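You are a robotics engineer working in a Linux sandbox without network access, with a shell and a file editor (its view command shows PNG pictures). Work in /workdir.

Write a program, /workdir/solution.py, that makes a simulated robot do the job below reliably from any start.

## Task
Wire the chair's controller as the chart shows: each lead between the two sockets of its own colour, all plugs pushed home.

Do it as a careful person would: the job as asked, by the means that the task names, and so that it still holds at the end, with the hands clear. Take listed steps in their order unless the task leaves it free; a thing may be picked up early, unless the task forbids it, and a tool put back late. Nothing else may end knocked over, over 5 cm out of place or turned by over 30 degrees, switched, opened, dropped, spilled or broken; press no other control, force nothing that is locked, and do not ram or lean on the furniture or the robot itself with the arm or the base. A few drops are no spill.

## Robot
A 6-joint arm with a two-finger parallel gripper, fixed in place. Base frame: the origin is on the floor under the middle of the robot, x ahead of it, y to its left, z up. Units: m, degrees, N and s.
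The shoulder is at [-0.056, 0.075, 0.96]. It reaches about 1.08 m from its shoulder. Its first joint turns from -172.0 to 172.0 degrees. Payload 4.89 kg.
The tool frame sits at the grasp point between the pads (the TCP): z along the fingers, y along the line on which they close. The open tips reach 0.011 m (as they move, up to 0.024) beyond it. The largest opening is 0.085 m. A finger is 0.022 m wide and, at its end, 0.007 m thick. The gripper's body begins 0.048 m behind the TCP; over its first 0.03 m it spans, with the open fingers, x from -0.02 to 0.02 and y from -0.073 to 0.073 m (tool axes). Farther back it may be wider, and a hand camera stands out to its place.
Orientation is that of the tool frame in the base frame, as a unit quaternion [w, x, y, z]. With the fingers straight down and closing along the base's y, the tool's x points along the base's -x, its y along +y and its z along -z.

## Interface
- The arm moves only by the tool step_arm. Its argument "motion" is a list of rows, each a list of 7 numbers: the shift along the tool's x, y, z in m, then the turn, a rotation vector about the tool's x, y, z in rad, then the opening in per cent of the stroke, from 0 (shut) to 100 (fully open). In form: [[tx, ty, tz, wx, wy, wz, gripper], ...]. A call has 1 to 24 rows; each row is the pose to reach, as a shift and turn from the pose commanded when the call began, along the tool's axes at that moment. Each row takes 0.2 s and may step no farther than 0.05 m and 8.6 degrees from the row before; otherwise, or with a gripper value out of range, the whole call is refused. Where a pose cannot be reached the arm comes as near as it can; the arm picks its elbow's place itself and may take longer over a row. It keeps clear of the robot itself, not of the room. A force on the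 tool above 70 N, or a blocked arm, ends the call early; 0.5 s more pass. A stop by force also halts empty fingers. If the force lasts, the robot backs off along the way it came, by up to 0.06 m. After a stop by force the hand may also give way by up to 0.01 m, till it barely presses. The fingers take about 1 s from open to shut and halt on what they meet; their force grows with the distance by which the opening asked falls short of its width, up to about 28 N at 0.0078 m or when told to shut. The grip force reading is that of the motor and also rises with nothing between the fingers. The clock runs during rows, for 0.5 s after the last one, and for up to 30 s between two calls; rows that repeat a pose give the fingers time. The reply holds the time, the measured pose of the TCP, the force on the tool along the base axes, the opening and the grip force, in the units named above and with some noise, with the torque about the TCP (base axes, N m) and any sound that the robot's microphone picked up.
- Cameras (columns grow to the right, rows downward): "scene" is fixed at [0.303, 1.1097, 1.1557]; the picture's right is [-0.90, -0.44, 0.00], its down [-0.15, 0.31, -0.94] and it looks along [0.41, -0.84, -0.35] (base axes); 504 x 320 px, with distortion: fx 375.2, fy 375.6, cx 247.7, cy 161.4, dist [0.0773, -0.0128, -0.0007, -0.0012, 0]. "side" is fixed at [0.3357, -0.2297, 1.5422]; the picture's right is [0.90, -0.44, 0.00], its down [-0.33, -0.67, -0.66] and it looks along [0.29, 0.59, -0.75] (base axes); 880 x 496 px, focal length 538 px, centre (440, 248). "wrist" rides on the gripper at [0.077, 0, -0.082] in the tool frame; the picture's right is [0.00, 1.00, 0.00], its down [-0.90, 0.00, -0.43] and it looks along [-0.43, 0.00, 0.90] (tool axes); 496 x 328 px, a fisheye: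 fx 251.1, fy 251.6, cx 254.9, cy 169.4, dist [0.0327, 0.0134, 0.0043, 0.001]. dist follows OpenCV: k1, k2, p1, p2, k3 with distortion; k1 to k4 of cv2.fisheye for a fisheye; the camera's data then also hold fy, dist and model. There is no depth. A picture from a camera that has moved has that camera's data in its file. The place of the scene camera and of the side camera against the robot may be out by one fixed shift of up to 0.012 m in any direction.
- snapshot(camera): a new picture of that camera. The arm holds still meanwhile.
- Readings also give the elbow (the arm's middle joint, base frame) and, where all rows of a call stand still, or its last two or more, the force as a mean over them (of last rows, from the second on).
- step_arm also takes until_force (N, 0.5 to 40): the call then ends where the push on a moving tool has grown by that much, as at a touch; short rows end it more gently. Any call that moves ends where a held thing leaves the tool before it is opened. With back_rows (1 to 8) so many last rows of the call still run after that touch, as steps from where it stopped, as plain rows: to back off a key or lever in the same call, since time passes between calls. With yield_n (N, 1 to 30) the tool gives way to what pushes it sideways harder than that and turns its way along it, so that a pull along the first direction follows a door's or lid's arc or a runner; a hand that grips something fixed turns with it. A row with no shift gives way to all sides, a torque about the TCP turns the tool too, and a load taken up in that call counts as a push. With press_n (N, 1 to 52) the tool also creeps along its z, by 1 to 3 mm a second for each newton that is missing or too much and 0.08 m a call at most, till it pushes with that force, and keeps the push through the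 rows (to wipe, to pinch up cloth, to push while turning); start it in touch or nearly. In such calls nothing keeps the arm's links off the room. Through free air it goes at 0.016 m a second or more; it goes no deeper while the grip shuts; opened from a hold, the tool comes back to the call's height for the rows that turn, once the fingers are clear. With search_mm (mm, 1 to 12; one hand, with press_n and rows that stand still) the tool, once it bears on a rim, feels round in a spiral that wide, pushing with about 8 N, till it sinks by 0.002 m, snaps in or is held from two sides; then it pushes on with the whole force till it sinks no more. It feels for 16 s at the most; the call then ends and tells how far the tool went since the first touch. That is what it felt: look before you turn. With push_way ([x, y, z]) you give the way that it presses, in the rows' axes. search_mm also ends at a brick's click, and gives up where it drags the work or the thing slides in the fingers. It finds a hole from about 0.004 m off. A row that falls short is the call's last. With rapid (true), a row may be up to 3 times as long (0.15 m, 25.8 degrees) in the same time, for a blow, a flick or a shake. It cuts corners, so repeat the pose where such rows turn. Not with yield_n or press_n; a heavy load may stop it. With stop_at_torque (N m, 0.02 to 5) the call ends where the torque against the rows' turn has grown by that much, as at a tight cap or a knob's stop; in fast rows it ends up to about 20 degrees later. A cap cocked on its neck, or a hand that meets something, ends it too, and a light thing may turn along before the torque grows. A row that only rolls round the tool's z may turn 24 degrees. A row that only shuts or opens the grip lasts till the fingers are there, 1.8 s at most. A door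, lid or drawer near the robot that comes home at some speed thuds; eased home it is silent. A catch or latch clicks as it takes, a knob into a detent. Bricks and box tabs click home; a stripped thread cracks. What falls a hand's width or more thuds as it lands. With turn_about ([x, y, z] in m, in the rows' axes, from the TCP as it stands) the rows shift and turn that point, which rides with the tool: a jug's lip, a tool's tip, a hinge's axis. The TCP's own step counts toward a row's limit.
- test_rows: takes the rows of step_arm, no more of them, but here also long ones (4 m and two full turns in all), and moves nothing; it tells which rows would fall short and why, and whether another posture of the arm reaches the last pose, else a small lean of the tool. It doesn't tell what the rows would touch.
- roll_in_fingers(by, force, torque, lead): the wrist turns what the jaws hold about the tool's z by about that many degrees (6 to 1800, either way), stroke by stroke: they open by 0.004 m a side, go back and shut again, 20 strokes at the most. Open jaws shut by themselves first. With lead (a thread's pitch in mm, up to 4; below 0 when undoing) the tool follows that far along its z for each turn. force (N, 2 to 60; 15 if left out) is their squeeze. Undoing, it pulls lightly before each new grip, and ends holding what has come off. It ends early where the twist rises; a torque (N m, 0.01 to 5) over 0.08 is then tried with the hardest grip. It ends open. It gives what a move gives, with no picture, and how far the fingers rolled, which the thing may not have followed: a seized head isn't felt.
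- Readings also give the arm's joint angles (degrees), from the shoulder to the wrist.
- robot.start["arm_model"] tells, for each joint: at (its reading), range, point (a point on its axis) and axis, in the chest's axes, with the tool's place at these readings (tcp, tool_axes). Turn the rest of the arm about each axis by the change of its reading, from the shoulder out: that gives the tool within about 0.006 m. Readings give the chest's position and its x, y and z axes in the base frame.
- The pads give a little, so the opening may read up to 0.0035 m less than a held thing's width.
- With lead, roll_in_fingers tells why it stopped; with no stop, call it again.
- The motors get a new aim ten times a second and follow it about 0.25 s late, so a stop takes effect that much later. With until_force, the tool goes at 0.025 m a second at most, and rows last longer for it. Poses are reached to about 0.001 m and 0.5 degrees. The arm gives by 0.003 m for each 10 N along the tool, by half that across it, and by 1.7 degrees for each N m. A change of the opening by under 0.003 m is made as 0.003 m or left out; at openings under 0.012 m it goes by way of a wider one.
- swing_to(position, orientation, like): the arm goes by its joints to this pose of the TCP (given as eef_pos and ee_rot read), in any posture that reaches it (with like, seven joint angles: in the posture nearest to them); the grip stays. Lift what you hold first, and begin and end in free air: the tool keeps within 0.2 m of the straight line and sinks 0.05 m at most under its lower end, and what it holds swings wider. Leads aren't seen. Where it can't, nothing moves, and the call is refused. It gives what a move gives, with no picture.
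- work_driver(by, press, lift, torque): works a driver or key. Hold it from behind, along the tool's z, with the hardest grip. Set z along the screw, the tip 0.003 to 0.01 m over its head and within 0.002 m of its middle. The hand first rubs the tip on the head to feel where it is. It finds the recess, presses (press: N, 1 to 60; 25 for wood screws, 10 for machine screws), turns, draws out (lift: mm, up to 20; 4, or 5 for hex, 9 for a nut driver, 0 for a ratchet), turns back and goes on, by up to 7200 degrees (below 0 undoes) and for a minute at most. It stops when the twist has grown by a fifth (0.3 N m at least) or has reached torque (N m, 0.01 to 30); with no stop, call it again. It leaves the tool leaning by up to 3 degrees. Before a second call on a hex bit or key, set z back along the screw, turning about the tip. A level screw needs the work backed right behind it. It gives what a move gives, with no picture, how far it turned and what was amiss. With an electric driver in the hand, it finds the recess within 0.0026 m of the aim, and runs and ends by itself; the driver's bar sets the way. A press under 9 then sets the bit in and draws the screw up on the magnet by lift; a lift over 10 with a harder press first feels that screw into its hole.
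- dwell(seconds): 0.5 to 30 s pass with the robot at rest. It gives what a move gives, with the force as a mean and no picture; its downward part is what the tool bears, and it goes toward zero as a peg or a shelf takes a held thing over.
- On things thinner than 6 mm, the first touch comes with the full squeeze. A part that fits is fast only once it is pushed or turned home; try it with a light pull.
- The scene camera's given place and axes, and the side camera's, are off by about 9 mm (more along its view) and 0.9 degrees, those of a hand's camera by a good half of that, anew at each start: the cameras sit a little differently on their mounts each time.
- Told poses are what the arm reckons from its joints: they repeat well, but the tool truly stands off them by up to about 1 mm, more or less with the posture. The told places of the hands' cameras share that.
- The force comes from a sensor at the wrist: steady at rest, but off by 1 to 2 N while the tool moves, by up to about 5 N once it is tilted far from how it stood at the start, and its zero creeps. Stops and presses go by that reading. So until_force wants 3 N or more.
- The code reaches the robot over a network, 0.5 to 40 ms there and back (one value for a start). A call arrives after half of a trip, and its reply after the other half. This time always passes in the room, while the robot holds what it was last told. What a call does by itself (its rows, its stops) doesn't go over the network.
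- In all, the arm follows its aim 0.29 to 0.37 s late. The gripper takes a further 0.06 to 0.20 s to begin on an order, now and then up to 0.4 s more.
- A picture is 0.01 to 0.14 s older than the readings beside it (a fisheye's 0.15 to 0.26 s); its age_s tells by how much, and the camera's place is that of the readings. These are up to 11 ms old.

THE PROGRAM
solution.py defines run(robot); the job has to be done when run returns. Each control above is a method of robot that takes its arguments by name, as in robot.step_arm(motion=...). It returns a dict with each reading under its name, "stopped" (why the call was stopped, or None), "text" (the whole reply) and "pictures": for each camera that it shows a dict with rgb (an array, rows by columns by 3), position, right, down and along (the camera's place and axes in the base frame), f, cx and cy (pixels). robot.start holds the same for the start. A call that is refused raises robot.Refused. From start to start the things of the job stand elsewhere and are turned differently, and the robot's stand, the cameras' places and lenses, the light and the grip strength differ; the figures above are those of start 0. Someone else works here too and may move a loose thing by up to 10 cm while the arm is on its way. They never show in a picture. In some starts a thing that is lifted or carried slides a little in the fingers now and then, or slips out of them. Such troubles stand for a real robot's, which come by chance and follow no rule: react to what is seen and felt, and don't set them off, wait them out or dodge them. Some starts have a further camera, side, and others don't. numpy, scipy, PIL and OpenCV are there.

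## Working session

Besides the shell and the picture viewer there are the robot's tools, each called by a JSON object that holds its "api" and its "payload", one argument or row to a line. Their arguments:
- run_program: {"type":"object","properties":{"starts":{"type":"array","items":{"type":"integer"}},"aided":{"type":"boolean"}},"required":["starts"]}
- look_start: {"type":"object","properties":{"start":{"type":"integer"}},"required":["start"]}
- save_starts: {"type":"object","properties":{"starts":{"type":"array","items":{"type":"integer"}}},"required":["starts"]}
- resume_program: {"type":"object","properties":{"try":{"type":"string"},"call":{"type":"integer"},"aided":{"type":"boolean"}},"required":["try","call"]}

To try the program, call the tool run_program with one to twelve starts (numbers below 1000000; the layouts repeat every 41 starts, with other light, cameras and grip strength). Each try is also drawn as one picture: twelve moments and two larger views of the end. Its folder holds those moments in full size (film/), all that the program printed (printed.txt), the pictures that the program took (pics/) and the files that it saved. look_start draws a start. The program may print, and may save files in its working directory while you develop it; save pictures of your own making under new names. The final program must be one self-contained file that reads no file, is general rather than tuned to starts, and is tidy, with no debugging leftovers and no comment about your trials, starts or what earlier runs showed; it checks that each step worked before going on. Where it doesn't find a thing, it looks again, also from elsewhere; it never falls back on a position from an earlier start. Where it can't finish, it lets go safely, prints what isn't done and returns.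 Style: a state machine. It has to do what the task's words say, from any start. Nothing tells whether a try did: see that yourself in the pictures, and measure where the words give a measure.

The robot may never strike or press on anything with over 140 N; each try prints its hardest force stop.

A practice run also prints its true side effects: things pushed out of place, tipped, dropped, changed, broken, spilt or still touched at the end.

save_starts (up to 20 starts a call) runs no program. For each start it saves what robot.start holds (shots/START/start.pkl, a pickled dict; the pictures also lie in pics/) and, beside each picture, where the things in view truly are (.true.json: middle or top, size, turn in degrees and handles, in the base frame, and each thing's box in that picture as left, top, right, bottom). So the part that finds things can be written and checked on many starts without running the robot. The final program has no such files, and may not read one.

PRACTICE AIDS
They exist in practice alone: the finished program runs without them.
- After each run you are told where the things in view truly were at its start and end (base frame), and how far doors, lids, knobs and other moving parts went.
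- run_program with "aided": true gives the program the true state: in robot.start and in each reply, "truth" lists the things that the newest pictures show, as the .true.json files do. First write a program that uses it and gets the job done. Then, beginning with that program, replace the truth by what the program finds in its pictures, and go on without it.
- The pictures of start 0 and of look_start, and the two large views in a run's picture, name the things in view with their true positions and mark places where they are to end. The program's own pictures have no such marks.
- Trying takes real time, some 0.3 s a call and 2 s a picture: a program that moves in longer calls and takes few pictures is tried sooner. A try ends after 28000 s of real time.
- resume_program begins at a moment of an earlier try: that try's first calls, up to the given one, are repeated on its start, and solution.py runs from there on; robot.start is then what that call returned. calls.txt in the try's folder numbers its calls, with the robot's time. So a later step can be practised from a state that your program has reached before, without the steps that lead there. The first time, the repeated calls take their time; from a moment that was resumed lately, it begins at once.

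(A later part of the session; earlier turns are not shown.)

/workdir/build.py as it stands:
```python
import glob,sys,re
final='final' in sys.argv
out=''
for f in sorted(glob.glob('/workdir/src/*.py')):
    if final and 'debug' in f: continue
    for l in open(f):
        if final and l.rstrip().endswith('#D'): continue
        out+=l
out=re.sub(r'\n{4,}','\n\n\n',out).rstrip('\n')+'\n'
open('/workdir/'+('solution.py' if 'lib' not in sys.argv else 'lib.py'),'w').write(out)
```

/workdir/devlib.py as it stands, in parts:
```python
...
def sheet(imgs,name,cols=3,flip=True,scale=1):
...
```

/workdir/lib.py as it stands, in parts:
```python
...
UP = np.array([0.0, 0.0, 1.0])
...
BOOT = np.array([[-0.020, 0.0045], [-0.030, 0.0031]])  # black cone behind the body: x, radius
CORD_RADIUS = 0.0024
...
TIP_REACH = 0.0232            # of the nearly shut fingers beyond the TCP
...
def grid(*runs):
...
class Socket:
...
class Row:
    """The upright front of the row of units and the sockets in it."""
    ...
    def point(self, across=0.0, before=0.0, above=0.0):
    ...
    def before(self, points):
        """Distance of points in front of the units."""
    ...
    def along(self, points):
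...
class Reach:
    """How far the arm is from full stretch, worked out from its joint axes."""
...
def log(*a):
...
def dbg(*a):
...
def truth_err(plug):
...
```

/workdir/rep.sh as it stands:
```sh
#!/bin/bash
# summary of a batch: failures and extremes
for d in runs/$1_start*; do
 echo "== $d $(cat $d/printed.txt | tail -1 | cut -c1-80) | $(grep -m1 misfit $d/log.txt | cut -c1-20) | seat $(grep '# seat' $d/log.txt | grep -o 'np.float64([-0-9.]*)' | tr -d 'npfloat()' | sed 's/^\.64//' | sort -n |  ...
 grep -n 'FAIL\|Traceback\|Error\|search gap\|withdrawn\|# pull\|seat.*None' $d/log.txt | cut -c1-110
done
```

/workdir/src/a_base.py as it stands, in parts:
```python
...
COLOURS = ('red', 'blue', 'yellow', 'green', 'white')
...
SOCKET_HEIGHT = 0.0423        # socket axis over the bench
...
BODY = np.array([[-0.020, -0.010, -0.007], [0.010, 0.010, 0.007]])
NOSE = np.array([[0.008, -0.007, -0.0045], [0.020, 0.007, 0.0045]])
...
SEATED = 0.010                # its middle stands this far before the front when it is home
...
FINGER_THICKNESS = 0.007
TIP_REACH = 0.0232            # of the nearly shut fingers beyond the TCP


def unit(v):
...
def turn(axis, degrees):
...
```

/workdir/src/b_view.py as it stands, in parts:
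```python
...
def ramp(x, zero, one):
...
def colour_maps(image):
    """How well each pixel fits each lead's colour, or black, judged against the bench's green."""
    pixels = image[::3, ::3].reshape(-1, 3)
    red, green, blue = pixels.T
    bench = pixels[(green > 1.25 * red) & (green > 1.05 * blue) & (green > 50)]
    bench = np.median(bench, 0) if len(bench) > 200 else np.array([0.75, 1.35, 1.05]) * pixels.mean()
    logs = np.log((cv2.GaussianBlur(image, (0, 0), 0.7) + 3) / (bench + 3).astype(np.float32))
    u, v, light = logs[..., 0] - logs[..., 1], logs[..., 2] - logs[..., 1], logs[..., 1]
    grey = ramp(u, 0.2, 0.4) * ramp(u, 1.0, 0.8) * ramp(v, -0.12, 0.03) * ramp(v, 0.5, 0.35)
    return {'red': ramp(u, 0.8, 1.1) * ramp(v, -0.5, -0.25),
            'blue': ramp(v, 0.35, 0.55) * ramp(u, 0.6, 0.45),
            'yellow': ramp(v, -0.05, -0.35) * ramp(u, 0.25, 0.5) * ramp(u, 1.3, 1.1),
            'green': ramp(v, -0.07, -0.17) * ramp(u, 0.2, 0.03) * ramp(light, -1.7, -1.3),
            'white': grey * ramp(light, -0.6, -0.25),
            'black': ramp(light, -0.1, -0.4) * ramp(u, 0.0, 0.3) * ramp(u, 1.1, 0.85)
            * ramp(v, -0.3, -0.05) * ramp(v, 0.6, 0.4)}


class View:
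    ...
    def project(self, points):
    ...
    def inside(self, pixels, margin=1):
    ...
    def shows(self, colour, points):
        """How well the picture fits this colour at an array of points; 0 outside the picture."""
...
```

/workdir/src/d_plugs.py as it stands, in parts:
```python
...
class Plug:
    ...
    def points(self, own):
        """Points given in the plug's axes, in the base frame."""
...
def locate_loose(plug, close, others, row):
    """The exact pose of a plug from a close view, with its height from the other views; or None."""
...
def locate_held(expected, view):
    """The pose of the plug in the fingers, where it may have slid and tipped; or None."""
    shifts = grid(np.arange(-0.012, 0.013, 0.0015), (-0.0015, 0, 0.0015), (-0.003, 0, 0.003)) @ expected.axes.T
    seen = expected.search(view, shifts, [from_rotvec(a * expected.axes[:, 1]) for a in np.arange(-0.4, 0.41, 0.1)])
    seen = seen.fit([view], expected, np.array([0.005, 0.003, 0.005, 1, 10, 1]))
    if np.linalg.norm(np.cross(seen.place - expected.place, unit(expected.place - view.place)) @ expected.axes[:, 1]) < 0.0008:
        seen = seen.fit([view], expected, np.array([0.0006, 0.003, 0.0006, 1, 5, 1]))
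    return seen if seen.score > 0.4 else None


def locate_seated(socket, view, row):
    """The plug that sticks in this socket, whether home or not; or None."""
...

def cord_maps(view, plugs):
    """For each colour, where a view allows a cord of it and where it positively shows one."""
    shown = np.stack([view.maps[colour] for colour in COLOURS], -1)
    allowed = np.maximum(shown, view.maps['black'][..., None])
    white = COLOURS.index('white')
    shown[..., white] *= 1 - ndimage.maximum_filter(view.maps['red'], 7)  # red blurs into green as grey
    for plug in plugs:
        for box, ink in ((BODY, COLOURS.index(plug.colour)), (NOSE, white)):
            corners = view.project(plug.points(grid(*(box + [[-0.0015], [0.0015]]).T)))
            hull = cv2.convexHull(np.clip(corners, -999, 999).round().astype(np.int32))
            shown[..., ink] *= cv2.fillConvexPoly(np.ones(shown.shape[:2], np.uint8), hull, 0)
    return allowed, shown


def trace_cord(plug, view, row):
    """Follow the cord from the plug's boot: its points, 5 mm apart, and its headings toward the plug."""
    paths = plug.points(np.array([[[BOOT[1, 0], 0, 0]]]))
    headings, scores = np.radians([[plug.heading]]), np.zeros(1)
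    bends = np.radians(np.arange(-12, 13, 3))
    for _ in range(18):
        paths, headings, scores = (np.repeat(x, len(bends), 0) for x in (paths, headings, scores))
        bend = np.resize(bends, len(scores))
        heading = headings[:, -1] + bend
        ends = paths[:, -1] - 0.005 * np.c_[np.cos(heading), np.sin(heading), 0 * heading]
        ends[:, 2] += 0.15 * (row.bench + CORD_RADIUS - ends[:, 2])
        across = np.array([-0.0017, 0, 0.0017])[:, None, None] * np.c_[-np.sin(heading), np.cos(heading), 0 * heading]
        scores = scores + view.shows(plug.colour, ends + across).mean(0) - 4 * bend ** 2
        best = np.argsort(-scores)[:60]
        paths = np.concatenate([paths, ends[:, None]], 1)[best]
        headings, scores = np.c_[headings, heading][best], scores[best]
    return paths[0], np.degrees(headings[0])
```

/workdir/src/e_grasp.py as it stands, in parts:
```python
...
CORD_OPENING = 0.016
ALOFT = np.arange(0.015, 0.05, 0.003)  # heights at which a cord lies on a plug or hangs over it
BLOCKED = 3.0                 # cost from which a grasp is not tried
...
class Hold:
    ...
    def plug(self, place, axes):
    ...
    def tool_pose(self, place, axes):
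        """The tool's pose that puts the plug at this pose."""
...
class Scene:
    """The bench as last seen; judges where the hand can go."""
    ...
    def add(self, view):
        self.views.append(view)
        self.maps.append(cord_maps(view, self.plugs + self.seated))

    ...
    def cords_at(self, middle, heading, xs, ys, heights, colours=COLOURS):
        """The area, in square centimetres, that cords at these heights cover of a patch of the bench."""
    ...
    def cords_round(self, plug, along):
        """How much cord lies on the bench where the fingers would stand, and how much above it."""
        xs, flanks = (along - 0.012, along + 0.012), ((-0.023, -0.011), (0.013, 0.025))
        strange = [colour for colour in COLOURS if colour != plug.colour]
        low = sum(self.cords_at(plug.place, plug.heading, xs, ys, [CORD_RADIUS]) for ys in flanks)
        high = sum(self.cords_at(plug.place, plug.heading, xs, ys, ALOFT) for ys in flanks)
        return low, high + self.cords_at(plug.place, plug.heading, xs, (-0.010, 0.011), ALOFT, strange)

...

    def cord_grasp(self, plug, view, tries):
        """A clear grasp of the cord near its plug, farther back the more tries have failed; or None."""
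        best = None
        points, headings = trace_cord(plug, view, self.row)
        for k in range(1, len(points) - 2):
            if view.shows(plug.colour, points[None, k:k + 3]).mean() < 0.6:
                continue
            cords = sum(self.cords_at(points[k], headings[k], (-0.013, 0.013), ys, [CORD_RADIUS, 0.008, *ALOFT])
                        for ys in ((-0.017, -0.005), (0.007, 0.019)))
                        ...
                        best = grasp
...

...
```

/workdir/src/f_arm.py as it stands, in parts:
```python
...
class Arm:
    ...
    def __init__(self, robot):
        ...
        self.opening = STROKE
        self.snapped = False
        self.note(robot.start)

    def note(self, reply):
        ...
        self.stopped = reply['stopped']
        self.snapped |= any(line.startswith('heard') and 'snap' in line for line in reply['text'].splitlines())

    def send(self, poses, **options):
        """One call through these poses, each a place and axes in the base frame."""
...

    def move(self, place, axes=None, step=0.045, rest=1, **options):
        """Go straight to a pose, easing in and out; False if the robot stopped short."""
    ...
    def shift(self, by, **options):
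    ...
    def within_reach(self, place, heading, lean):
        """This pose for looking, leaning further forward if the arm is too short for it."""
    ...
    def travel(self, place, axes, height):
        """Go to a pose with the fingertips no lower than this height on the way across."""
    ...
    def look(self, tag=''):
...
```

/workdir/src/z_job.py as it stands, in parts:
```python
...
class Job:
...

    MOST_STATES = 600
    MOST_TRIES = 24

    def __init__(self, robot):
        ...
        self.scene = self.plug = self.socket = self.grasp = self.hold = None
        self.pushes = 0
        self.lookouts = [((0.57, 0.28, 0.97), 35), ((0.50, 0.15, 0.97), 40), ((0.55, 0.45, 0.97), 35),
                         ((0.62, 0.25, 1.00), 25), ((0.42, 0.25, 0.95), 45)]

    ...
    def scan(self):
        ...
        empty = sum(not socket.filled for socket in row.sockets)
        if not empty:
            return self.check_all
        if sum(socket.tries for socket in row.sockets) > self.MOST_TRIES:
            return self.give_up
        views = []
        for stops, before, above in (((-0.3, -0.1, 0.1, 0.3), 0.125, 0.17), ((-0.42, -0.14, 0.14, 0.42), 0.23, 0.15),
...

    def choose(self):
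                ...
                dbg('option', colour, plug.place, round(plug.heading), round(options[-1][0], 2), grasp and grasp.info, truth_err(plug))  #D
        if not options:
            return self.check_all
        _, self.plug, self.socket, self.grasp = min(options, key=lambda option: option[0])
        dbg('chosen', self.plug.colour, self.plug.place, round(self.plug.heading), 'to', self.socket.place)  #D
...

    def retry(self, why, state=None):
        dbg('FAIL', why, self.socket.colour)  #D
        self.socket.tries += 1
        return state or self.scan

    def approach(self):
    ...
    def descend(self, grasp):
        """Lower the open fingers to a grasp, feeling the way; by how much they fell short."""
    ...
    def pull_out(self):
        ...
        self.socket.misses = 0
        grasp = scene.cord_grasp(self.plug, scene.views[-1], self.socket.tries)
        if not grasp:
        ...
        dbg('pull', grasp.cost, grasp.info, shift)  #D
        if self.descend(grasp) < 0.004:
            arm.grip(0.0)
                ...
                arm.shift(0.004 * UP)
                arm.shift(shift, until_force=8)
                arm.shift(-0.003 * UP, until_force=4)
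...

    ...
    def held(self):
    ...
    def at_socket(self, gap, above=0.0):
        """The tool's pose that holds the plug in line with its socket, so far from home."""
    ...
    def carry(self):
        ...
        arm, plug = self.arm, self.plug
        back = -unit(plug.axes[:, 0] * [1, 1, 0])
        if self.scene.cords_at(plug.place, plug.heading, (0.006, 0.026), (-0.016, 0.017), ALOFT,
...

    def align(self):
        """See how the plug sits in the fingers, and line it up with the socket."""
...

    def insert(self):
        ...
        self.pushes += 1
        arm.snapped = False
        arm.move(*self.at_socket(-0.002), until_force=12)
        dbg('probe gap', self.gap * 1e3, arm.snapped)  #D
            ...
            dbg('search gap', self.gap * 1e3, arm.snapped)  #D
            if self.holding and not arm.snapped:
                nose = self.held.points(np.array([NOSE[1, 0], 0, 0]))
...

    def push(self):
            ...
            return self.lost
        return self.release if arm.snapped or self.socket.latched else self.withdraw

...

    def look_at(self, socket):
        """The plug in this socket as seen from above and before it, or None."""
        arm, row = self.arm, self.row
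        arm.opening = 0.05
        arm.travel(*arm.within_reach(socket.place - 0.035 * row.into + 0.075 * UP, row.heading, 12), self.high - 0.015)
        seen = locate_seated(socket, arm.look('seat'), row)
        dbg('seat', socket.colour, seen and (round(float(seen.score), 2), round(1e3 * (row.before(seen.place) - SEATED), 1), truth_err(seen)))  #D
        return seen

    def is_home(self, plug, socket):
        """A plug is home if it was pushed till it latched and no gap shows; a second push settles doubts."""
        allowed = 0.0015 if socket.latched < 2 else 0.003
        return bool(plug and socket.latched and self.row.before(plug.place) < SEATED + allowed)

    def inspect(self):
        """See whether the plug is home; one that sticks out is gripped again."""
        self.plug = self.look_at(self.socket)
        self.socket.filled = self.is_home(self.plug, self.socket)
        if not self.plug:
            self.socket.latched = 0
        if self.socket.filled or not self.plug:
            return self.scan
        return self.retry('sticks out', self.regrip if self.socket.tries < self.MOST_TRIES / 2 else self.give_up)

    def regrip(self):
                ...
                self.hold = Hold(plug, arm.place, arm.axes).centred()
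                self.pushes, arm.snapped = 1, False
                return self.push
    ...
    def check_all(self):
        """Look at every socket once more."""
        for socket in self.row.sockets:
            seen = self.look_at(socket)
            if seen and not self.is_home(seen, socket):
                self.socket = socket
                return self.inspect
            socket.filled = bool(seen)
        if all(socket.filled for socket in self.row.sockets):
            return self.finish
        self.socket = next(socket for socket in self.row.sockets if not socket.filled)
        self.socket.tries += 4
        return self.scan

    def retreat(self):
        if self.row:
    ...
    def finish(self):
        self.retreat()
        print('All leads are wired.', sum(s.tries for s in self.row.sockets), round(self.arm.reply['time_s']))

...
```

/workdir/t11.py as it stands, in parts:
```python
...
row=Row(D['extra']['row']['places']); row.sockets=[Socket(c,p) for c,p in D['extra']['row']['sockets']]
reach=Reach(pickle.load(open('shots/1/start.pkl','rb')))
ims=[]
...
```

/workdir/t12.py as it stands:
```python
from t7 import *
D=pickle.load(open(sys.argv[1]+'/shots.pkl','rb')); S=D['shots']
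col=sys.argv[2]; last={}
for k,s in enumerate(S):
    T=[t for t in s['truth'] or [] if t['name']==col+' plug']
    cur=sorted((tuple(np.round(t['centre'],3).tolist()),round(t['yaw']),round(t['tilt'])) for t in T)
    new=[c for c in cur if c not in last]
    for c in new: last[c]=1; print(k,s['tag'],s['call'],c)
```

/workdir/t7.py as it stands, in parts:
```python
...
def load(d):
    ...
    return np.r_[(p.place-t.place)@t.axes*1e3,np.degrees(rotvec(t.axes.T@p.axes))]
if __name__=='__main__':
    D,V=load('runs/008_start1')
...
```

View /workdir/tmp/a.png

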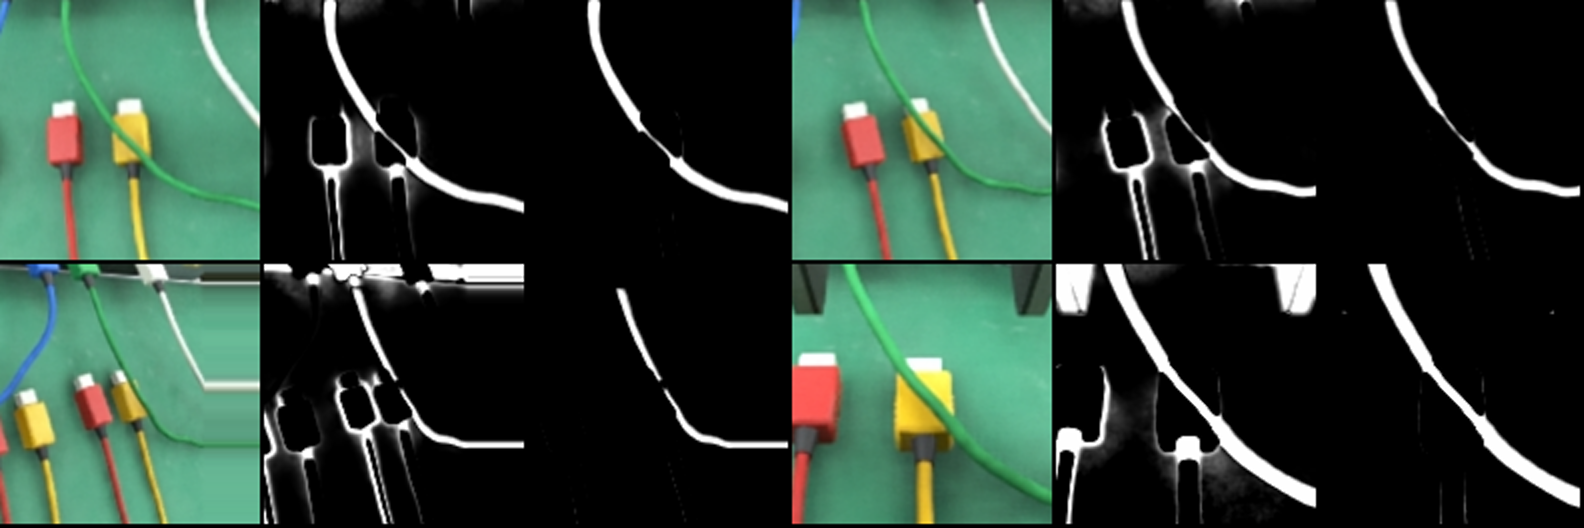

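```bash
cd /workdir && sed -n '258,278p' runs/011_start6/log.txt | grep -v '^STATE' | sed 's/np.float64//g' | cut -c1-190; echo; sed -n '109,129p' runs/011_start7/log.txt | grep -v '^STATE'| sed 's/np.float64//g' | cut -c1-190; python3 - <<'E'
from t7 import *
ims=[]
for r,tags in (('011_start6',('putdown',)),('011_start7',('putdown',))):
    S=pickle.load(open('runs/'+r+'/shots.pkl','rb'))['shots']
    for k,s in enumerate(S):
        if s['tag'] in tags: ims+=[S[k-2]['pic']['rgb'],S[k-1]['pic']['rgb'],s['pic']['rgb']]
S=pickle.load(open('runs/011_start4/shots.pkl','rb'))['shots']
ims+=[S[k]['pic']['rgb'] for k in (100,101,128)]
sheet(ims,'tmp/a.png',3)
E
```

```text
    mv 138 t 220.8 [0.7518, -0.0175, 0.8235] err [ 0.4 -0.2  0.1] [-0.1  0.1  0.3] F [-0.5  0.8 -0.8] w 0.0279  
    mv 139 t 222.3 [0.7515, -0.0172, 0.822] err [ 0.1  0.1 -0.1] [-0.2  0.1 -0.3] F [-0.   0.7 -0.8] w 0.0279  
    mv 140 t 225.4 [0.7516, -0.017, 0.7673] err [0.2 0.3 0.2] [ 0.2 -0.2 -0.3] F [ 0.1  1.1 -0.3] w 0.0279 {'until_force': 5} 
  # short [0.1709 0.3398 0.2298]
    mv 141 t 227.4 [0.7516, -0.017, 0.7673] err [0. 0. 0.] [ 0.  -0.   0.5] F [ 0.2  1.2 -0.4] w 0.0201  
  # back out
    mv 142 t 229.7 [0.7163, -0.0187, 0.7688] err [-0.4  0.3 -0.5] [0. 0. 0.] F [ 0.6  0.9 -1.1] w 0.0201 {'until_force': 8} 
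    mv 143 t 232.8 [0.708, -0.0189, 0.8271] err [-0.3 -0.2  0. ] [ 0. -0. -0.] F [ 0.2  1.  -1.4] w 0.0201 {'until_force': 10} 
    mv 144 t 242. [0.807, 0.1657, 0.827] err [ 1.4 -0.3  0.2] [ 0.3 -0.  -0.3] F [-0.3  0.5 -0.7] w 0.0201 {'until_force': 10} 
    mv 145 t 243.8 [0.8162, 0.1654, 0.8023] err [-0.4 -0.6  0.5] [-0.2 -0.3  0.2] F [-0.4  1.2 -1.2] w 0.0201 {'until_force': 10} 
    look 42 held call 146
    look 43 putdown call 147
    mv 148 t 247.4 [0.754, 0.1661, 0.8125] err [0.4 0.7 0.2] [0.1 0.6 0. ] F [ 0.6  0.6 -1.2] w 0.0201 {'until_force': 8} 
    mv 149 t 250.3 [0.7542, 0.166, 0.7674] err [ 0.2 -0.1  0.8] [ 0.   0.  -0.1] F [0.5 1.2 0.1] w 0.0201 {'until_force': 4} ["stopped in row 4: the force on the tool changed by as much as w
    mv 150 t 252.1 [0.7542, 0.1659, 0.7674] err [ 0.  -0.1  0. ] [-0.  -0.   0.1] F [ 0.1  1.  -0.3] w 0.0299  
    mv 151 t 253.8 [0.7543, 0.1659, 0.8171] err [ 0.1  0.  -0.3] [0. 0. 0.] F [-0.1  0.8 -1.5] w 0.0299  
  # FAIL put down white

  # grasp ((0.0), {'along': -0.005, 'lean': 20, 'yaw': 0, 'roll': 0, 'low': 0.0, 'high': 0.0})
    mv 61 t 92.5 [0.753, 0.3072, 0.8231] err [ 0.1  0.3 -0.2] [-0.2  0.2  0.1] F [-0.3 -0.8 -0.4] w 0.0281  
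    mv 62 t 93.9 [0.7529, 0.3071, 0.8222] err [ 0.   0.2 -0. ] [0.2 0.4 0.1] F [ 0.1 -0.6 -0.4] w 0.0281  
    mv 63 t 97. [0.753, 0.3067, 0.7672] err [ 0.1 -0.2 -0. ] [ 0.1 -0.2 -0.2] F [ 0.4 -0.5 -0.3] w 0.0281 {'until_force': 5} 
  # short [ 0.1443 -0.1958 -0.0146]
    mv 64 t 98.7 [0.7529, 0.3067, 0.7673] err [-0.1  0.   0.1] [-0.1 -0.  -0. ] F [ 0.2 -0.7  0. ] w 0.02  
    mv 65 t 101.7 [0.7452, 0.3072, 0.8277] err [0.3 0.5 0.6] [0. 0. 0.] F [ 0.5 -0.8 -1. ] w 0.02 {'until_force': 10} 
    mv 66 t 107.1 [0.8094, 0.2081, 0.8262] err [-0.  -0.4 -0.9] [ 0.1 -0.1  0.3] F [-0.2 -0.2 -0.6] w 0.02 {'until_force': 10} 
    mv 67 t 108.8 [0.8207, 0.2081, 0.8031] err [ 0.3 -0.4  1. ] [ 0.1  0.1 -0.3] F [-0.9 -0.5 -0.4] w 0.02 {'until_force': 10} 
    look 22 held call 68
  # in hand 0.9843 [-2.8079  0.6672 -0.6718] [ -0.1623 -17.3965   0.2768] err [-1.6  0.7  2.2][-0.2  2.7 -0. ]
    look 23 putdown call 69
    mv 70 t 112.2 [0.7602, 0.2082, 0.8126] err [ 0.1  0.1 -0.5] [-0.  -0.1  0. ] F [ 0.8 -0.7 -1. ] w 0.02 {'until_force': 8} 
    mv 71 t 114.7 [0.761, 0.2085, 0.7761] err [0.8 0.3 8.6] [ 0.   0.1 -0. ] F [ 1.3 -1.3  1.3] w 0.02 {'until_force': 4} ["stopped in row 4: the force on the tool changed by as much as was 
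    mv 72 t 116.4 [0.7607, 0.2085, 0.7758] err [-0.3  0.  -0.3] [0. 0. 0.] F [ 0.3 -1.   0.2] w 0.03  
    mv 73 t 118. [0.7607, 0.2088, 0.8256] err [ 0.   0.3 -0.2] [0. 0. 0.] F [-0.1 -0.9 -1. ] w 0.03  
  # FAIL put down yellow
```

View /workdir/tmp/a.png

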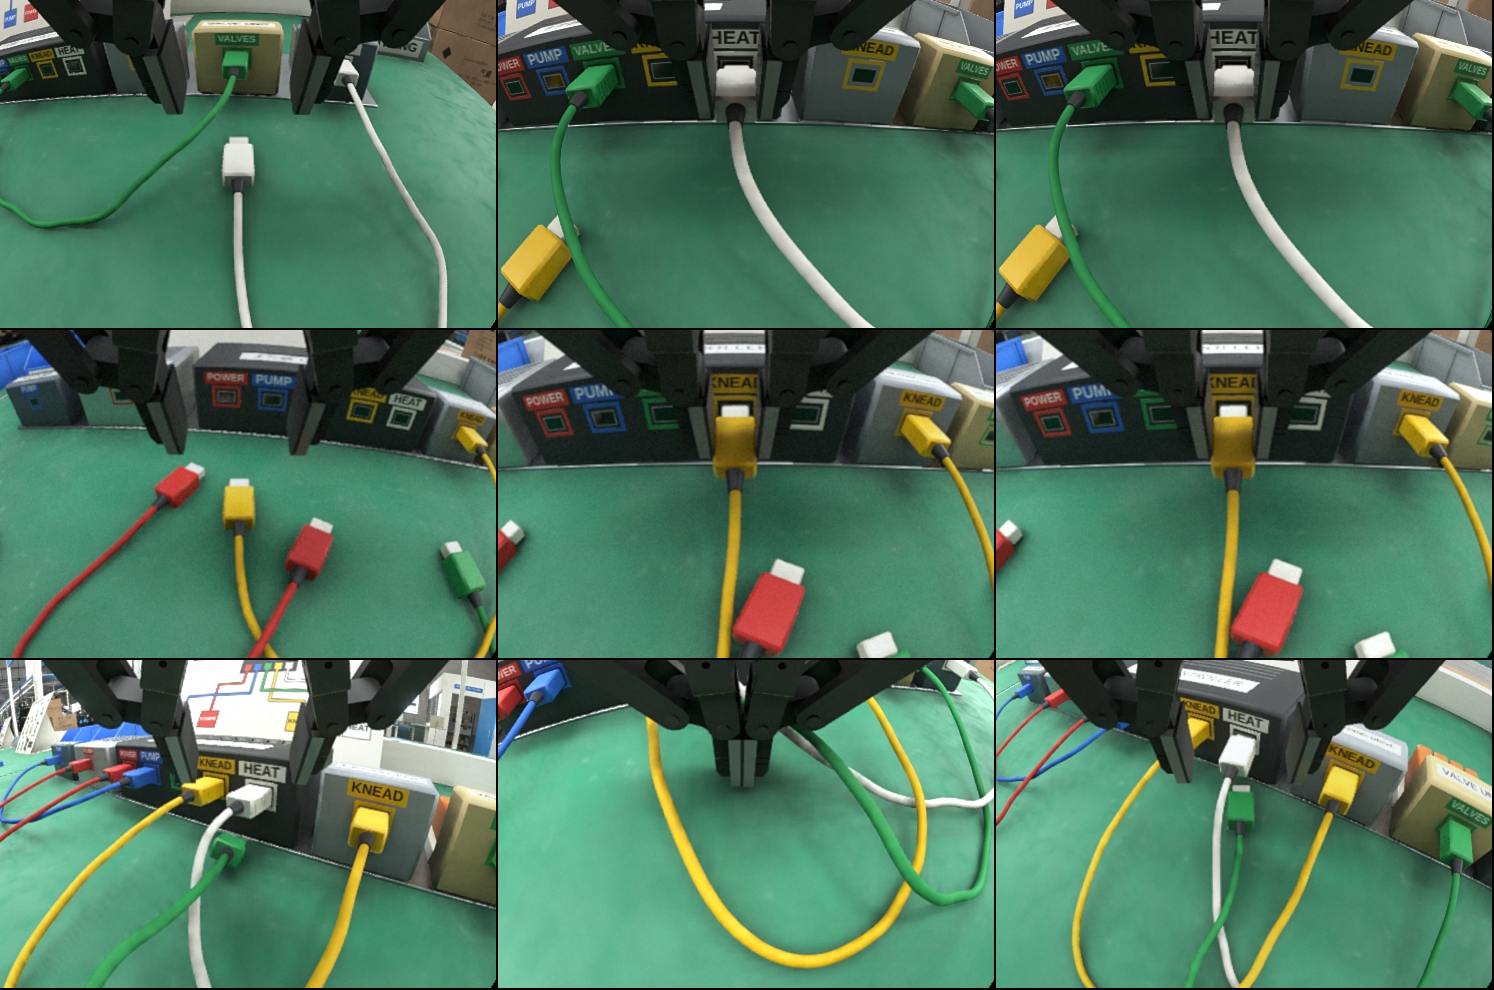

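```bash
cd /workdir
python3 - <<'E'
p='src/b_view.py'; s=open(p).read()
s=s.replace('''"""How well each pixel fits each lead's colour, or black, judged against the bench's green."""''','''"""How well each pixel fits each lead's colour, black or the bench, judged against the bench's green."""''')
s=s.replace('''            'white': grey * ramp(light, -0.6, -0.25),
''','''            'white': grey * ramp(light, -0.6, -0.25),
            'bench': ramp(abs(u), 0.3, 0.2) * ramp(v, -0.13, -0.07) * ramp(v, 0.25, 0.15) * ramp(light, -0.9, -0.6),
''')
open(p,'w').write(s)
p='src/d_plugs.py'; s=open(p).read()
s=s.replace('''    allowed = np.maximum(shown, view.maps['black'][..., None])
''','''    plain = ndimage.minimum_filter(shown, (3, 3, 1))
    allowed = np.maximum(shown, 1 - np.maximum(plain.max(-1), view.maps['bench'])[..., None])
''')
old=s[s.index("def trace_cord"):]
new='''def cord_shown(colour, points, views):
    """How well the views that take in these points agree on a cord of this colour there."""
    seen = sum(view.inside(view.project(points)) for view in views)
    return sum(view.shows(colour, points) for view in views) / np.maximum(seen, 1)


def trace_cord(plug, views, row):
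    """Follow the cord from the plug's boot: its points, 5 mm apart, and its headings toward the plug."""
    paths = plug.points(np.array([[[BOOT[1, 0], 0, 0]]]))
    ways, scores = np.array([[[np.radians(plug.heading), np.arcsin(plug.axes[2, 0])]]]), np.zeros(1)
    bends = np.radians(grid(range(-12, 13, 3), (-8, -4, 0, 4, 8)))
    lowest = row.bench + CORD_RADIUS
    for _ in range(18):
        paths, ways, scores = (np.repeat(x, len(bends), 0) for x in (paths, ways, scores))
        bend = np.resize(bends, (len(scores), 2))
        heading, slope = (ways[:, -1] + bend).T
        slope = np.minimum(slope, np.arcsin(np.minimum((paths[:, -1, 2] - lowest) / 0.005, 1)))
        ends = paths[:, -1] - 0.005 * np.c_[np.cos(slope) * np.cos(heading), np.cos(slope) * np.sin(heading), np.sin(slope)]
        across = np.array([-0.0015, 0, 0.0015])[:, None, None] * np.c_[-np.sin(heading), np.cos(heading), 0 * heading]
        scores = (scores + cord_shown(plug.colour, ends + across, views).mean(0)
                  - 3 * (bend ** 2).sum(1) - 3 * (ends[:, 2] - lowest))
        best = np.argsort(-scores)[:200]
        paths = np.concatenate([paths, ends[:, None]], 1)[best]
        ways, scores = np.concatenate([ways, np.c_[heading, slope][:, None]], 1)[best], scores[best]
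    return paths[0], np.degrees(ways[0, :, 0])


'''
s=s.replace(old,new)
open(p,'w').write(s)
p='src/e_grasp.py'; s=open(p).read()
s=s.replace("def cord_grasp(self, plug, view, tries):","def cord_grasp(self, plug, tries):").replace("trace_cord(plug, view, self.row)","trace_cord(plug, self.views, self.row)")
s=s.replace("if view.shows(plug.colour, points[None, k:k + 3]).mean() < 0.6:","if cord_shown(plug.colour, points[None, k:k + 3], self.views).mean() < 0.5:")
s=s.replace("xs, ys, [CORD_RADIUS]) for ys in flanks)","xs, ys, LOW) for ys in flanks)")
s=s.replace("[CORD_RADIUS, 0.008, *ALOFT]","[*LOW, *ALOFT]")
s=s.replace("ALOFT = np.arange","LOW = np.arange(CORD_RADIUS, 0.013, 0.003)\nALOFT = np.arange")
open(p,'w').write(s)
E
python3 build.py lib; cat > t10.py <<'E'
from t7 import *
def replay(d,only=None,show=6):
    D,V=load(d)
    row=Row(D['extra']['row']['places']); row.sockets=[Socket(c,p) for c,p in D['extra']['row']['sockets']]
    reach=Reach(pickle.load(open('shots/1/start.pkl','rb')))
    ims=[]; out=[]
    for k,v in enumerate(V):
        if v.s['tag']!='hover' or (only and k not in only): continue
        j=k
        while V[j-1].s['tag']=='top': j-=1
        T=sum([w.T for w in V[j:k]],[])
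        for s in row.sockets: s.filled=any(np.linalg.norm(t.place-s.place)<0.015 for t in T)
        t0=time.time(); sc=Scene(row,reach,V[j:k])
        tip=v.s['place']+TIP_REACH*v.s['axes'][:,2]-0.06*UP
        p=min(sc.plugs,key=lambda t:np.linalg.norm(t.place-tip)); so=[s for s in row.sockets if s.colour==p.colour and not s.filled][-1]
        l0,h0=sc.cords_round(p,-0.005)
        f=locate_loose(p,v,sc.views,row)
        if f is None: continue
        sc.plugs[sc.plugs.index(p)]=f; sc.add(v)
        l,h=sc.cords_round(f,-0.005)
        out.append('%d %s %.2f/%.2f %.2f/%.2f'%(k,p.colour[0],l0,h0,l,h))
        if (h>0.1 or l>0.08 or only):
            c=sc.cord_grasp(f,0)
            im=v.image.astype(np.uint8).copy(); P=trace_cord(f,sc.views,row)[0]
            for x in v.project(P): cv2.circle(im,tuple(x.round().astype(int).tolist()),1,(255,0,255),-1)
            if only: print(k,np.round((P[::2,2]-row.bench)*1e3),c and (round(c.cost,1),c.info))
            im=cv2.getRectSubPix(im,(200,200),tuple(map(float,v.project(f.place)+[0,-40])))[::-1,::-1].copy()
            cv2.putText(im,out[-1],(2,12),0,0.42,(0,0,0),1); ims.append(im[::-1,::-1])
    print(d,' | '.join(out))
    return ims
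if __name__=='__main__':
    ims=[]
    for a in sys.argv[1:]:
        d,*o=a.split(':'); ims+=replay('runs/'+d,[int(x) for x in o[0].split(',')] if o else None)
    if ims: sheet(ims,'tmp/a.png',7)
E
python3 t10.py 011_start4:62,100,106,112,117,123,128,133 011_start2 011_start5 011_start6 011_start7 010_start0
```

```text
62 [7. 6. 5. 4. 3. 2. 2. 2. 2. 2.] (np.float64(0.3), {'k': 4, 'lean': 10, 'back': 0, 'cords': 0.0})
100 [21. 24. 27. 30. 32. 33. 34. 35. 36. 37.] (np.float64(2.9), {'k': 16, 'lean': 10, 'back': 0, 'cords': 0.19})
106 [19. 22. 26. 29. 31. 33. 34. 35. 35. 36.] (np.float64(2.9), {'k': 10, 'lean': 10, 'back': 0, 'cords': 0.31})
112 [20. 22. 24. 26. 28. 30. 31. 32. 33. 33.] (np.float64(3.0), {'k': 10, 'lean': 10, 'back': 0, 'cords': 0.32})
117 [ 9. 10. 11. 12. 13. 15. 16. 17. 18. 19.] (np.float64(4.8), {'k': 12, 'lean': 10, 'back': 0, 'cords': 0.58})
123 [11. 11. 10. 11. 12. 13. 13. 15. 15. 16.] (np.float64(4.3), {'k': 12, 'lean': 10, 'back': 0, 'cords': 0.5})
128 [11.  9.  7.  7.  8. 10. 12. 13. 14. 15.] (np.float64(4.6), {'k': 12, 'lean': 10, 'back': 0, 'cords': 0.55})
133 [11. 10.  8.  8.  9. 11. 12. 14. 14. 15.] (np.float64(4.7), {'k': 12, 'lean': 10, 'back': 0, 'cords': 0.56})
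runs/011_start4 62 y 0.01/2.00 0.02/2.11 | 100 g 1.13/3.37 0.00/1.87 | 106 g 0.96/3.71 0.08/2.21 | 112 g 0.88/3.34 0.15/2.07 | 117 g 0.04/2.39 0.00/1.96 | 123 g 0.22/4.26 0.00/4.00 | 128 g 0.20/4.42 0.00/3.69 | 133 g 0.16/4.32 0.00/3.94
runs/011_start2 14 g 0.00/0.00 0.00/0.00 | 21 g 0.00/0.00 0.00/0.00 | 31 y 0.28/0.01 0.00/0.00 | 41 y 0.15/0.30 0.00/0.00 | 48 r 0.00/0.00 0.00/0.00 | 55 r 0.00/0.00 0.00/0.00 | 62 b 0.00/0.00 0.00/0.00 | 69 b 0.00/0.00 0.00/0.00 | 76 w 0.00/0.67 0.00/0.52 | 83 w 0.19/0.05 0.00/0.00
runs/011_start5 14 y 0.00/0.00 0.00/0.00 | 21 y 0.00/0.00 0.00/0.00 | 28 r 0.00/0.00 0.00/0.00 | 35 r 0.00/0.00 0.00/0.00 | 42 b 0.00/0.00 0.00/0.00 | 49 b 0.00/0.00 0.00/0.00 | 56 w 0.00/0.19 0.00/0.00 | 63 w 0.09/0.05 0.06/0.03 | 70 g 0.94/3.41 0.92/3.32 | 76 g 0.00/0.00 0.00/0.00 | 83 g 0.00/1.04 0.00/1.17 | 89 g 0.00/0.01 0.00/0.04
runs/011_start6 14 g 0.00/0.00 0.00/0.00 | 21 g 0.00/0.00 0.00/0.00 | 28 w 0.00/0.00 0.00/0.00 | 35 w 0.00/1.91 0.00/1.35 | 41 w 0.00/0.21 0.00/0.22 | 48 w 0.00/0.00 0.00/0.00 | 55 y 0.00/0.00 0.00/0.00 | 62 y 0.00/0.00 0.00/0.00 | 69 r 0.00/0.02 0.00/0.00 | 76 r 0.00/0.00 0.00/0.00 | 83 b 0.11/0.00 0.00/0.00 | 90 b 0.00/0.04 0.00/0.00
runs/011_start7 14 y 0.00/0.00 0.00/0.00 | 21 y 0.00/0.00 0.00/0.00 | 28 y 0.00/0.00 0.00/0.00 | 35 r 0.00/0.00 0.00/0.00 | 44 r 0.35/0.18 0.21/0.05 | 51 g 0.00/0.00 0.00/0.00 | 58 g 0.00/0.00 0.00/0.00 | 65 w 0.05/0.00 0.00/0.00 | 72 w 0.01/0.00 0.00/0.00 | 79 b 0.00/0.00 0.00/0.00 | 86 b 0.00/0.00 0.00/0.00
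runs/010_start0 14 y 0.00/0.00 0.00/0.00 | 23 y 0.00/0.83 0.00/0.75 | 30 r 0.00/0.00 0.00/0.00 | 37 r 0.00/0.00 0.00/0.00 | 44 g 0.15/0.00 0.00/0.00 | 51 g 0.00/0.00 0.00/0.00 | 58 w 0.00/0.00 0.00/0.00 | 65 w 0.00/0.00 0.00/0.00 | 72 b 0.00/0.00 0.00/0.00 | 79 b 0.00/0.00 0.00/0.00
```

View /workdir/tmp/a.png

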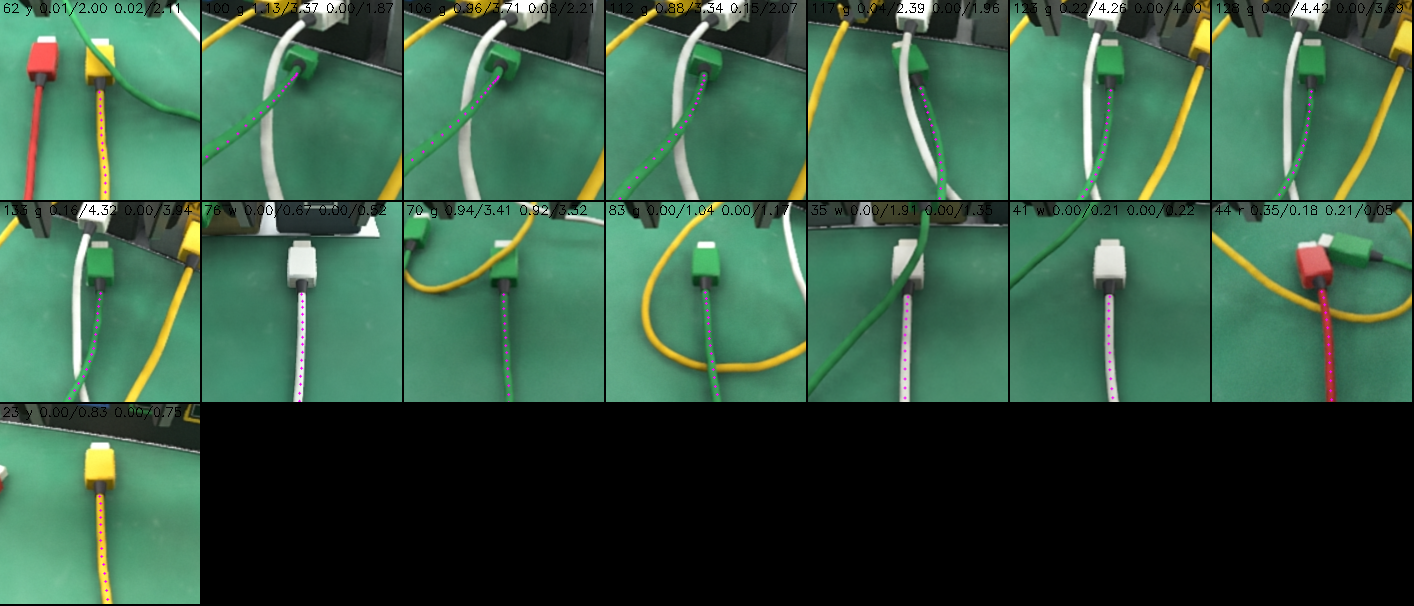

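```bash
cd /workdir && python3 - <<'E'
p='src/d_plugs.py'; s=open(p).read()
s=s.replace('''def cord_maps(view, plugs):''','''def cord_maps(view, row, plugs):''')
old=s[s.index("    for plug in plugs:\n        for box, ink"):s.index("def cord_shown")]
new='''
    def area(points):
        corners = np.clip(view.project(points), -9999, 9999).round().astype(np.int32)
        return cv2.fillPoly(np.zeros(shown.shape[:2], np.uint8), [corners], 1)

    for plug in plugs:
        for box, ink in ((BODY, COLOURS.index(plug.colour)), (NOSE, white)):
            corners = plug.points(grid(*(box + [[-0.0015], [0.0015]]).T))
            hull = cv2.convexHull(view.project(corners).astype(np.float32), returnPoints=False)
            shown[..., ink] *= 1 - area(corners[hull.ravel()])
    t = np.linspace(0, 2 * np.pi, 200)[:, None]
    bench = row.point(row.along(view.place) + 0.5 * np.cos(t), 0.006 + 0.5 * np.maximum(np.sin(t), 0), -SOCKET_HEIGHT)
    return allowed, shown * area(bench)[..., None]


'''
s=s.replace(old,new).replace("for _ in range(18):","for _ in range(26):")
s=s.replace("np.arange(-0.4, 0.41, 0.1)","np.arange(-0.7, 0.71, 0.1)")
open(p,'w').write(s)
p='src/e_grasp.py'; s=open(p).read()
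s=s.replace("cord_maps(view, self.plugs","cord_maps(view, self.row, self.plugs")
open(p,'w').write(s)
p='src/f_arm.py'; s=open(p).read()
s=s.replace("self.snapped = False","self.heard = set()")
old=s[s.index("        self.snapped |= any("):s.index("    def send(")]
s=s.replace(old,'''        for line in reply['text'].splitlines():
            if line.startswith('heard'):
                self.heard.update(sound for sound in ('snap', 'pop') if sound in line)

''')
open(p,'w').write(s)
p='src/z_job.py'; s=open(p).read()
s=s.replace("        arm.snapped = False\n","        arm.heard.discard('snap')\n").replace("self.pushes, arm.snapped = 1, False","self.pushes = 1\n                arm.heard.discard('snap')")
s=s.replace("not arm.snapped","'snap' not in arm.heard").replace("if arm.snapped or","if 'snap' in arm.heard or").replace("arm.snapped","arm.heard")
s=s.replace('''        if not empty:
            return self.check_all
        if sum(socket.tries for socket in row.sockets) > self.MOST_TRIES:
            return self.give_up
''','''        if self.setbacks > self.MOST_SETBACKS:
            return self.give_up
        if not empty or 'pop' in self.arm.heard:
            return self.check_all
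''')
s=s.replace("MOST_TRIES = 24","MOST_SETBACKS = 36").replace("self.pushes = 0\n        self.lookouts","self.pushes = self.setbacks = 0\n        self.lookouts")
s=s.replace('''        if not options:
            return self.check_all''','''        if not options:
            self.setbacks += 6
            return self.check_all''')
s=s.replace('''        self.socket.tries += 1
''','''        self.socket.tries += 1
        self.setbacks += 1
''')
s=s.replace("scene.cord_grasp(self.plug, scene.views[-1], self.socket.tries)","scene.cord_grasp(self.plug, self.socket.tries)")
s=s.replace("if self.descend(grasp) < 0.004:","if self.descend(grasp) < 0.007:").replace("arm.shift(shift, until_force=8)","arm.shift(shift, until_force=SNAG)")
s=s.replace('''                self.pushes = 0
                return self.carry''','''                self.pushes = 0
                arm.look('grip')  #D
                return self.carry''')
old=s[s.index("        back = -unit(plug.axes"):s.index("    def align(")]
new='''        place = self.held.place
        if self.scene.cords_at(plug.place, plug.heading, (0.006, 0.026), (-0.016, 0.017), ALOFT,
                               [colour for colour in COLOURS if colour != plug.colour]) > 0.2:
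            dbg('back out')  #D
            place = place - 0.035 * unit(plug.axes[:, 0] * [1, 1, 0]) + 0.002 * UP
        lifted = np.array([*(place - 0.008 * self.row.into)[:2], self.socket.place[2] + 0.025])
        poses = [self.hold.tool_pose(point, self.held.axes) for point in (place, lifted)]
        for pose in poses + [self.at_socket(0.028, 0.025), self.at_socket(0.017)]:
            if np.linalg.norm(arm.place - pose[0]) > 0.002:
                free = arm.move(*pose, until_force=SNAG, rest=0)
                if not self.holding:
                    return self.lost
                if not free:
                    return self.put_down
        return self.align

'''
s=s.replace(old,new)
old=s[s.index("    def look_at("):s.index("    def is_home(")]
new='''    def look_at(self, socket):
        """The plug in this socket, looked for from up to three sides; or None."""
        arm, row = self.arm, self.row
        arm.opening = 0.05
        for yaw in (0, 30, -30):
            place = socket.place - 0.035 * turn('z', yaw) @ row.into + 0.075 * UP
            arm.travel(*arm.within_reach(place, row.heading + yaw, 12), self.high - 0.015)
            seen = locate_seated(socket, arm.look('seat'), row)
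            dbg('seat', socket.colour, seen and (round(float(seen.score), 2), round(1e3 * (row.before(seen.place) - SEATED), 1), truth_err(seen)))  #D
            if seen or not socket.latched:
                break
        if not seen:
            socket.latched = 0
        return seen

'''
s=s.replace(old,new)
s=s.replace('''        if not self.plug:
            self.socket.latched = 0
''','')
s=s.replace("self.regrip if self.socket.tries < self.MOST_TRIES / 2 else self.give_up","self.regrip if self.setbacks < self.MOST_SETBACKS else self.give_up")
old=s[s.index("        for socket in self.row.sockets:\n            seen = self.look_at"):s.index("    def retreat")]
new='''        for socket in self.row.sockets:
            seen = self.look_at(socket)
            if seen and not self.is_home(seen, socket):
                self.socket = socket
                return self.inspect
            socket.filled = bool(seen)
        self.arm.heard.discard('pop')
        return self.finish if all(socket.filled for socket in self.row.sockets) else self.scan

'''
s=s.replace(old,new)
s=s.replace("print('All leads are wired.', sum(s.tries for s in self.row.sockets), round(self.arm.reply['time_s']))","print('All leads are wired.')\n        print(self.setbacks, round(self.arm.reply['time_s']))  #D")
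s=s.replace("until_force=8)","until_force=SNAG)")
open(p,'w').write(s)
p='src/a_base.py'; s=open(p).read()
s=s.replace("beyond the TCP\n","beyond the TCP\nSNAG = 6                      # force, in newtons, that tells of a lead caught on something\n")
open(p,'w').write(s)
E
python3 build.py lib; python3 build.py; python3 t10.py 011_start4:62,117,128 011_start2:76 010_start0:23; sed -n '122,150p' runs/011_start2/log.txt | grep -v '^STATE' | sed 's/np.float64//g' | cut -c1-190
```

```text
62 [7. 6. 5. 4. 3. 2. 2. 2. 2. 2. 2. 2. 2. 2.] (np.float64(0.3), {'k': 4, 'lean': 10, 'back': 0, 'cords': 0.0})
117 [ 9. 10. 12. 13. 15. 15. 16. 17. 18. 19. 19. 18. 18. 16.] (np.float64(3.5), {'k': 22, 'lean': 10, 'back': 0, 'cords': 0.15})
128 [11.  9.  7.  7.  8. 10. 12. 13. 14. 15. 15. 14. 13. 12.] (np.float64(4.6), {'k': 12, 'lean': 10, 'back': 0, 'cords': 0.55})
runs/011_start4 62 y 0.01/2.00 0.02/2.11 | 117 g 0.04/1.67 0.00/1.27 | 128 g 0.20/2.55 0.00/1.97
76 [8. 6. 5. 4. 2. 2. 2. 2. 2. 2. 2. 2. 2. 2.] (np.float64(0.0), {'k': 2, 'lean': 10, 'back': 0, 'cords': 0.0})
runs/011_start2 76 w 0.00/0.00 0.00/0.00
23 [7. 6. 5. 4. 2. 2. 2. 2. 2. 2. 2. 2. 2. 2.] (np.float64(0.1), {'k': 2, 'lean': 10, 'back': 0, 'cords': 0.0})
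runs/010_start0 23 y 0.00/0.00 0.00/0.00
    look 22 held call 69
  # in hand 0.8752 [-1.4676  0.1067 -0.5503] [ -0.0589 -12.3317   0.1208] err [-0.4  0.6 -0.2][-0.4  0.6  0.1]
    mv 70 t 109.8 [0.7284, 0.3497, 0.8043] err [-0.3 -0.4 -0.1] [0.1 0.1 0.1] F [-0.5  0.1 -0.5] w 0.02  
    mv 71 t 110.9 [0.7325, 0.3499, 0.8046] err [-13.2  -0.2   0.2] [ 0.1 -0.   0.1] F [-1.3 -0.1  1.5] w 0.02 {'until_force': 12} ["stopped in row 2: the force on the tool changed by as much
  # probe gap 11.2321 False
    look 23 nosnap call 72
    mv 73 t 112.1 [0.7274, 0.3502, 0.8044] err [ 0.7  0.3 -0.2] [0.1 0.1 0. ] F [ 0.5  0.4 -0.6] w 0.02 {'until_force': 10} 
  # withdrawn 16.3778
    look 24 held call 74
  # in hand 0.9851 [0.2372 0.3785 0.1803] [-0.0015 -0.0662  0.0175] err [-0.7  0.8  0.7][0.2 1.  0.2]
    mv 75 t 113.6 [0.7284, 0.3494, 0.8042] err [-0.1 -0.4 -0. ] [0.1 0.  0.1] F [ 0.1  0.3 -0.4] w 0.02  
    mv 76 t 114.7 [0.7326, 0.3498, 0.8046] err [-12.9   0.    0.4] [-0.5 -0.1 -0.3] F [-0.3  0.2  0.3] w 0.02 {'until_force': 12} ["stopped in row 2: the force on the tool changed by as much
  # probe gap 10.8927 False
    look 25 rim call 77
    mv 78 t 122.5 [0.7379, 0.3507, 0.8057] err [5.3 0.9 1.1] [-0.   1.7  0.2] F [-7.2  0.6  3. ] w 0.02 {'press_n': 9, 'search_mm': 4, 'push_way': [-0.9907257554120308, 0.008571350490517587,
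  # search gap 6.2801 False
    mv 79 t 123.7 [0.7358, 0.3502, 0.8046] err [ 0.6 -0.2 -0.3] [ 0.2 -0.2 -0.2] F [2.3 0.2 1. ] w 0.02  
    mv 80 t 125.3 [0.743, 0.3507, 0.8054] err [-11.4   0.5   0.8] [-0.4  1.6  0.3] F [-3.2 -0.6  2.3] w 0.02 {'until_force': 32} ['heard: snap', "stopped in row 3: the force on the tool chan
  # push gap 1.0878 True [-3.2 -0.6  2.3]
    mv 81 t 127.3 [0.743, 0.3507, 0.8053] err [ 0.   0.  -0.1] [0. 0. 0.] F [ 0.1  0.3 -0. ] w 0.03  
    mv 82 t 128.9 [0.7438, 0.3508, 0.8544] err [ 0.8  0.1 -0.9] [0. 0. 0.] F [ 0.   0.1 -0.3] w 0.03  
```

```bash
cd /workdir && cat > t14.py <<'E'
import sys,re,glob,pickle,numpy as np
rows=[]
for d in sorted(sum([glob.glob('runs/%s_start*'%a) for a in sys.argv[1:]],[])):
    D=pickle.load(open(d+'/shots.pkl','rb')); S=D['shots']
    T=np.array([t['centre'] for s in S[-12:] for t in s['truth'] or [] if 'plug' in t['name']])
    num=lambda s:[float(x) for x in re.findall(r'-?\d+\.\d*',s)]
    for l in open(d+'/log.txt'):
        if '# chosen' in l: sock=np.array(num(l.split(' to ')[1]))
        if '# in hand' in l:
            e=np.array(num(l.split('err')[1])); tip=num(l.split('err')[0])[5]
        if '# probe gap' in l:
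            t=T[np.argmin(np.linalg.norm(T-sock,axis=1))]
            m=(sock-t)*1e3-e[:3]+[-10,-20*np.radians(e[5]),20*np.radians(e[4])]
            rows.append((d,*m,tip,num(l)[0],*((sock-t)*1e3)[1:]))
A=np.array([r[1:] for r in rows]); bad=A[:,4]>8.8
print(len(A),'mean',A[:,:3].mean(0).round(2),'sd',A[:,:3].std(0).round(2),'max',abs(A[:,:3]).max(0).round(1),'sock',A[:,5:].mean(0).round(2),A[:,5:].std(0).round(2))
for r in rows:
    if r[5]>7.5: print(r[0],np.round(r[1:],1))
E
python3 t14.py 010 011
```

```text
86 mean [-0.23 -0.13 -0.21] sd [0.78 0.51 0.42] max [2.2 1.4 1.3] sock [ 0.17 -0.05] [0.57 0.43]
runs/010_start0 [ 0.8  0.4 -0.7  0.3 10.  -0.2  0.1]
runs/010_start1 [-0.5 -0.2  0.1 -4.4  7.7  0.5  0. ]
runs/010_start1 [-1.5  0.1 -0.3 -0.5  8.1  0.5  0.1]
runs/011_start2 [  0.7  -0.4  -0.1 -12.3  11.2   0.2  -0.5]
runs/011_start2 [ 1.  -0.7 -0.9 -0.1 10.9  0.2 -0.5]
runs/011_start2 [ 1.5 -0.8 -1.2  0.1 11.1  0.2 -0.5]
runs/011_start2 [ 1.5 -0.5 -1.1 -0.9 10.5  0.2 -0.5]
runs/011_start7 [-0.5 -1.   0.5  0.4  8.8 -0.6  0.3]
runs/011_start7 [-0.9 -0.3 -0.6 -0.8  8.   0.7  0.3]
runs/011_start7 [-0.5  0.2 -0.4 -0.   8.6  0.5  0.3]
```

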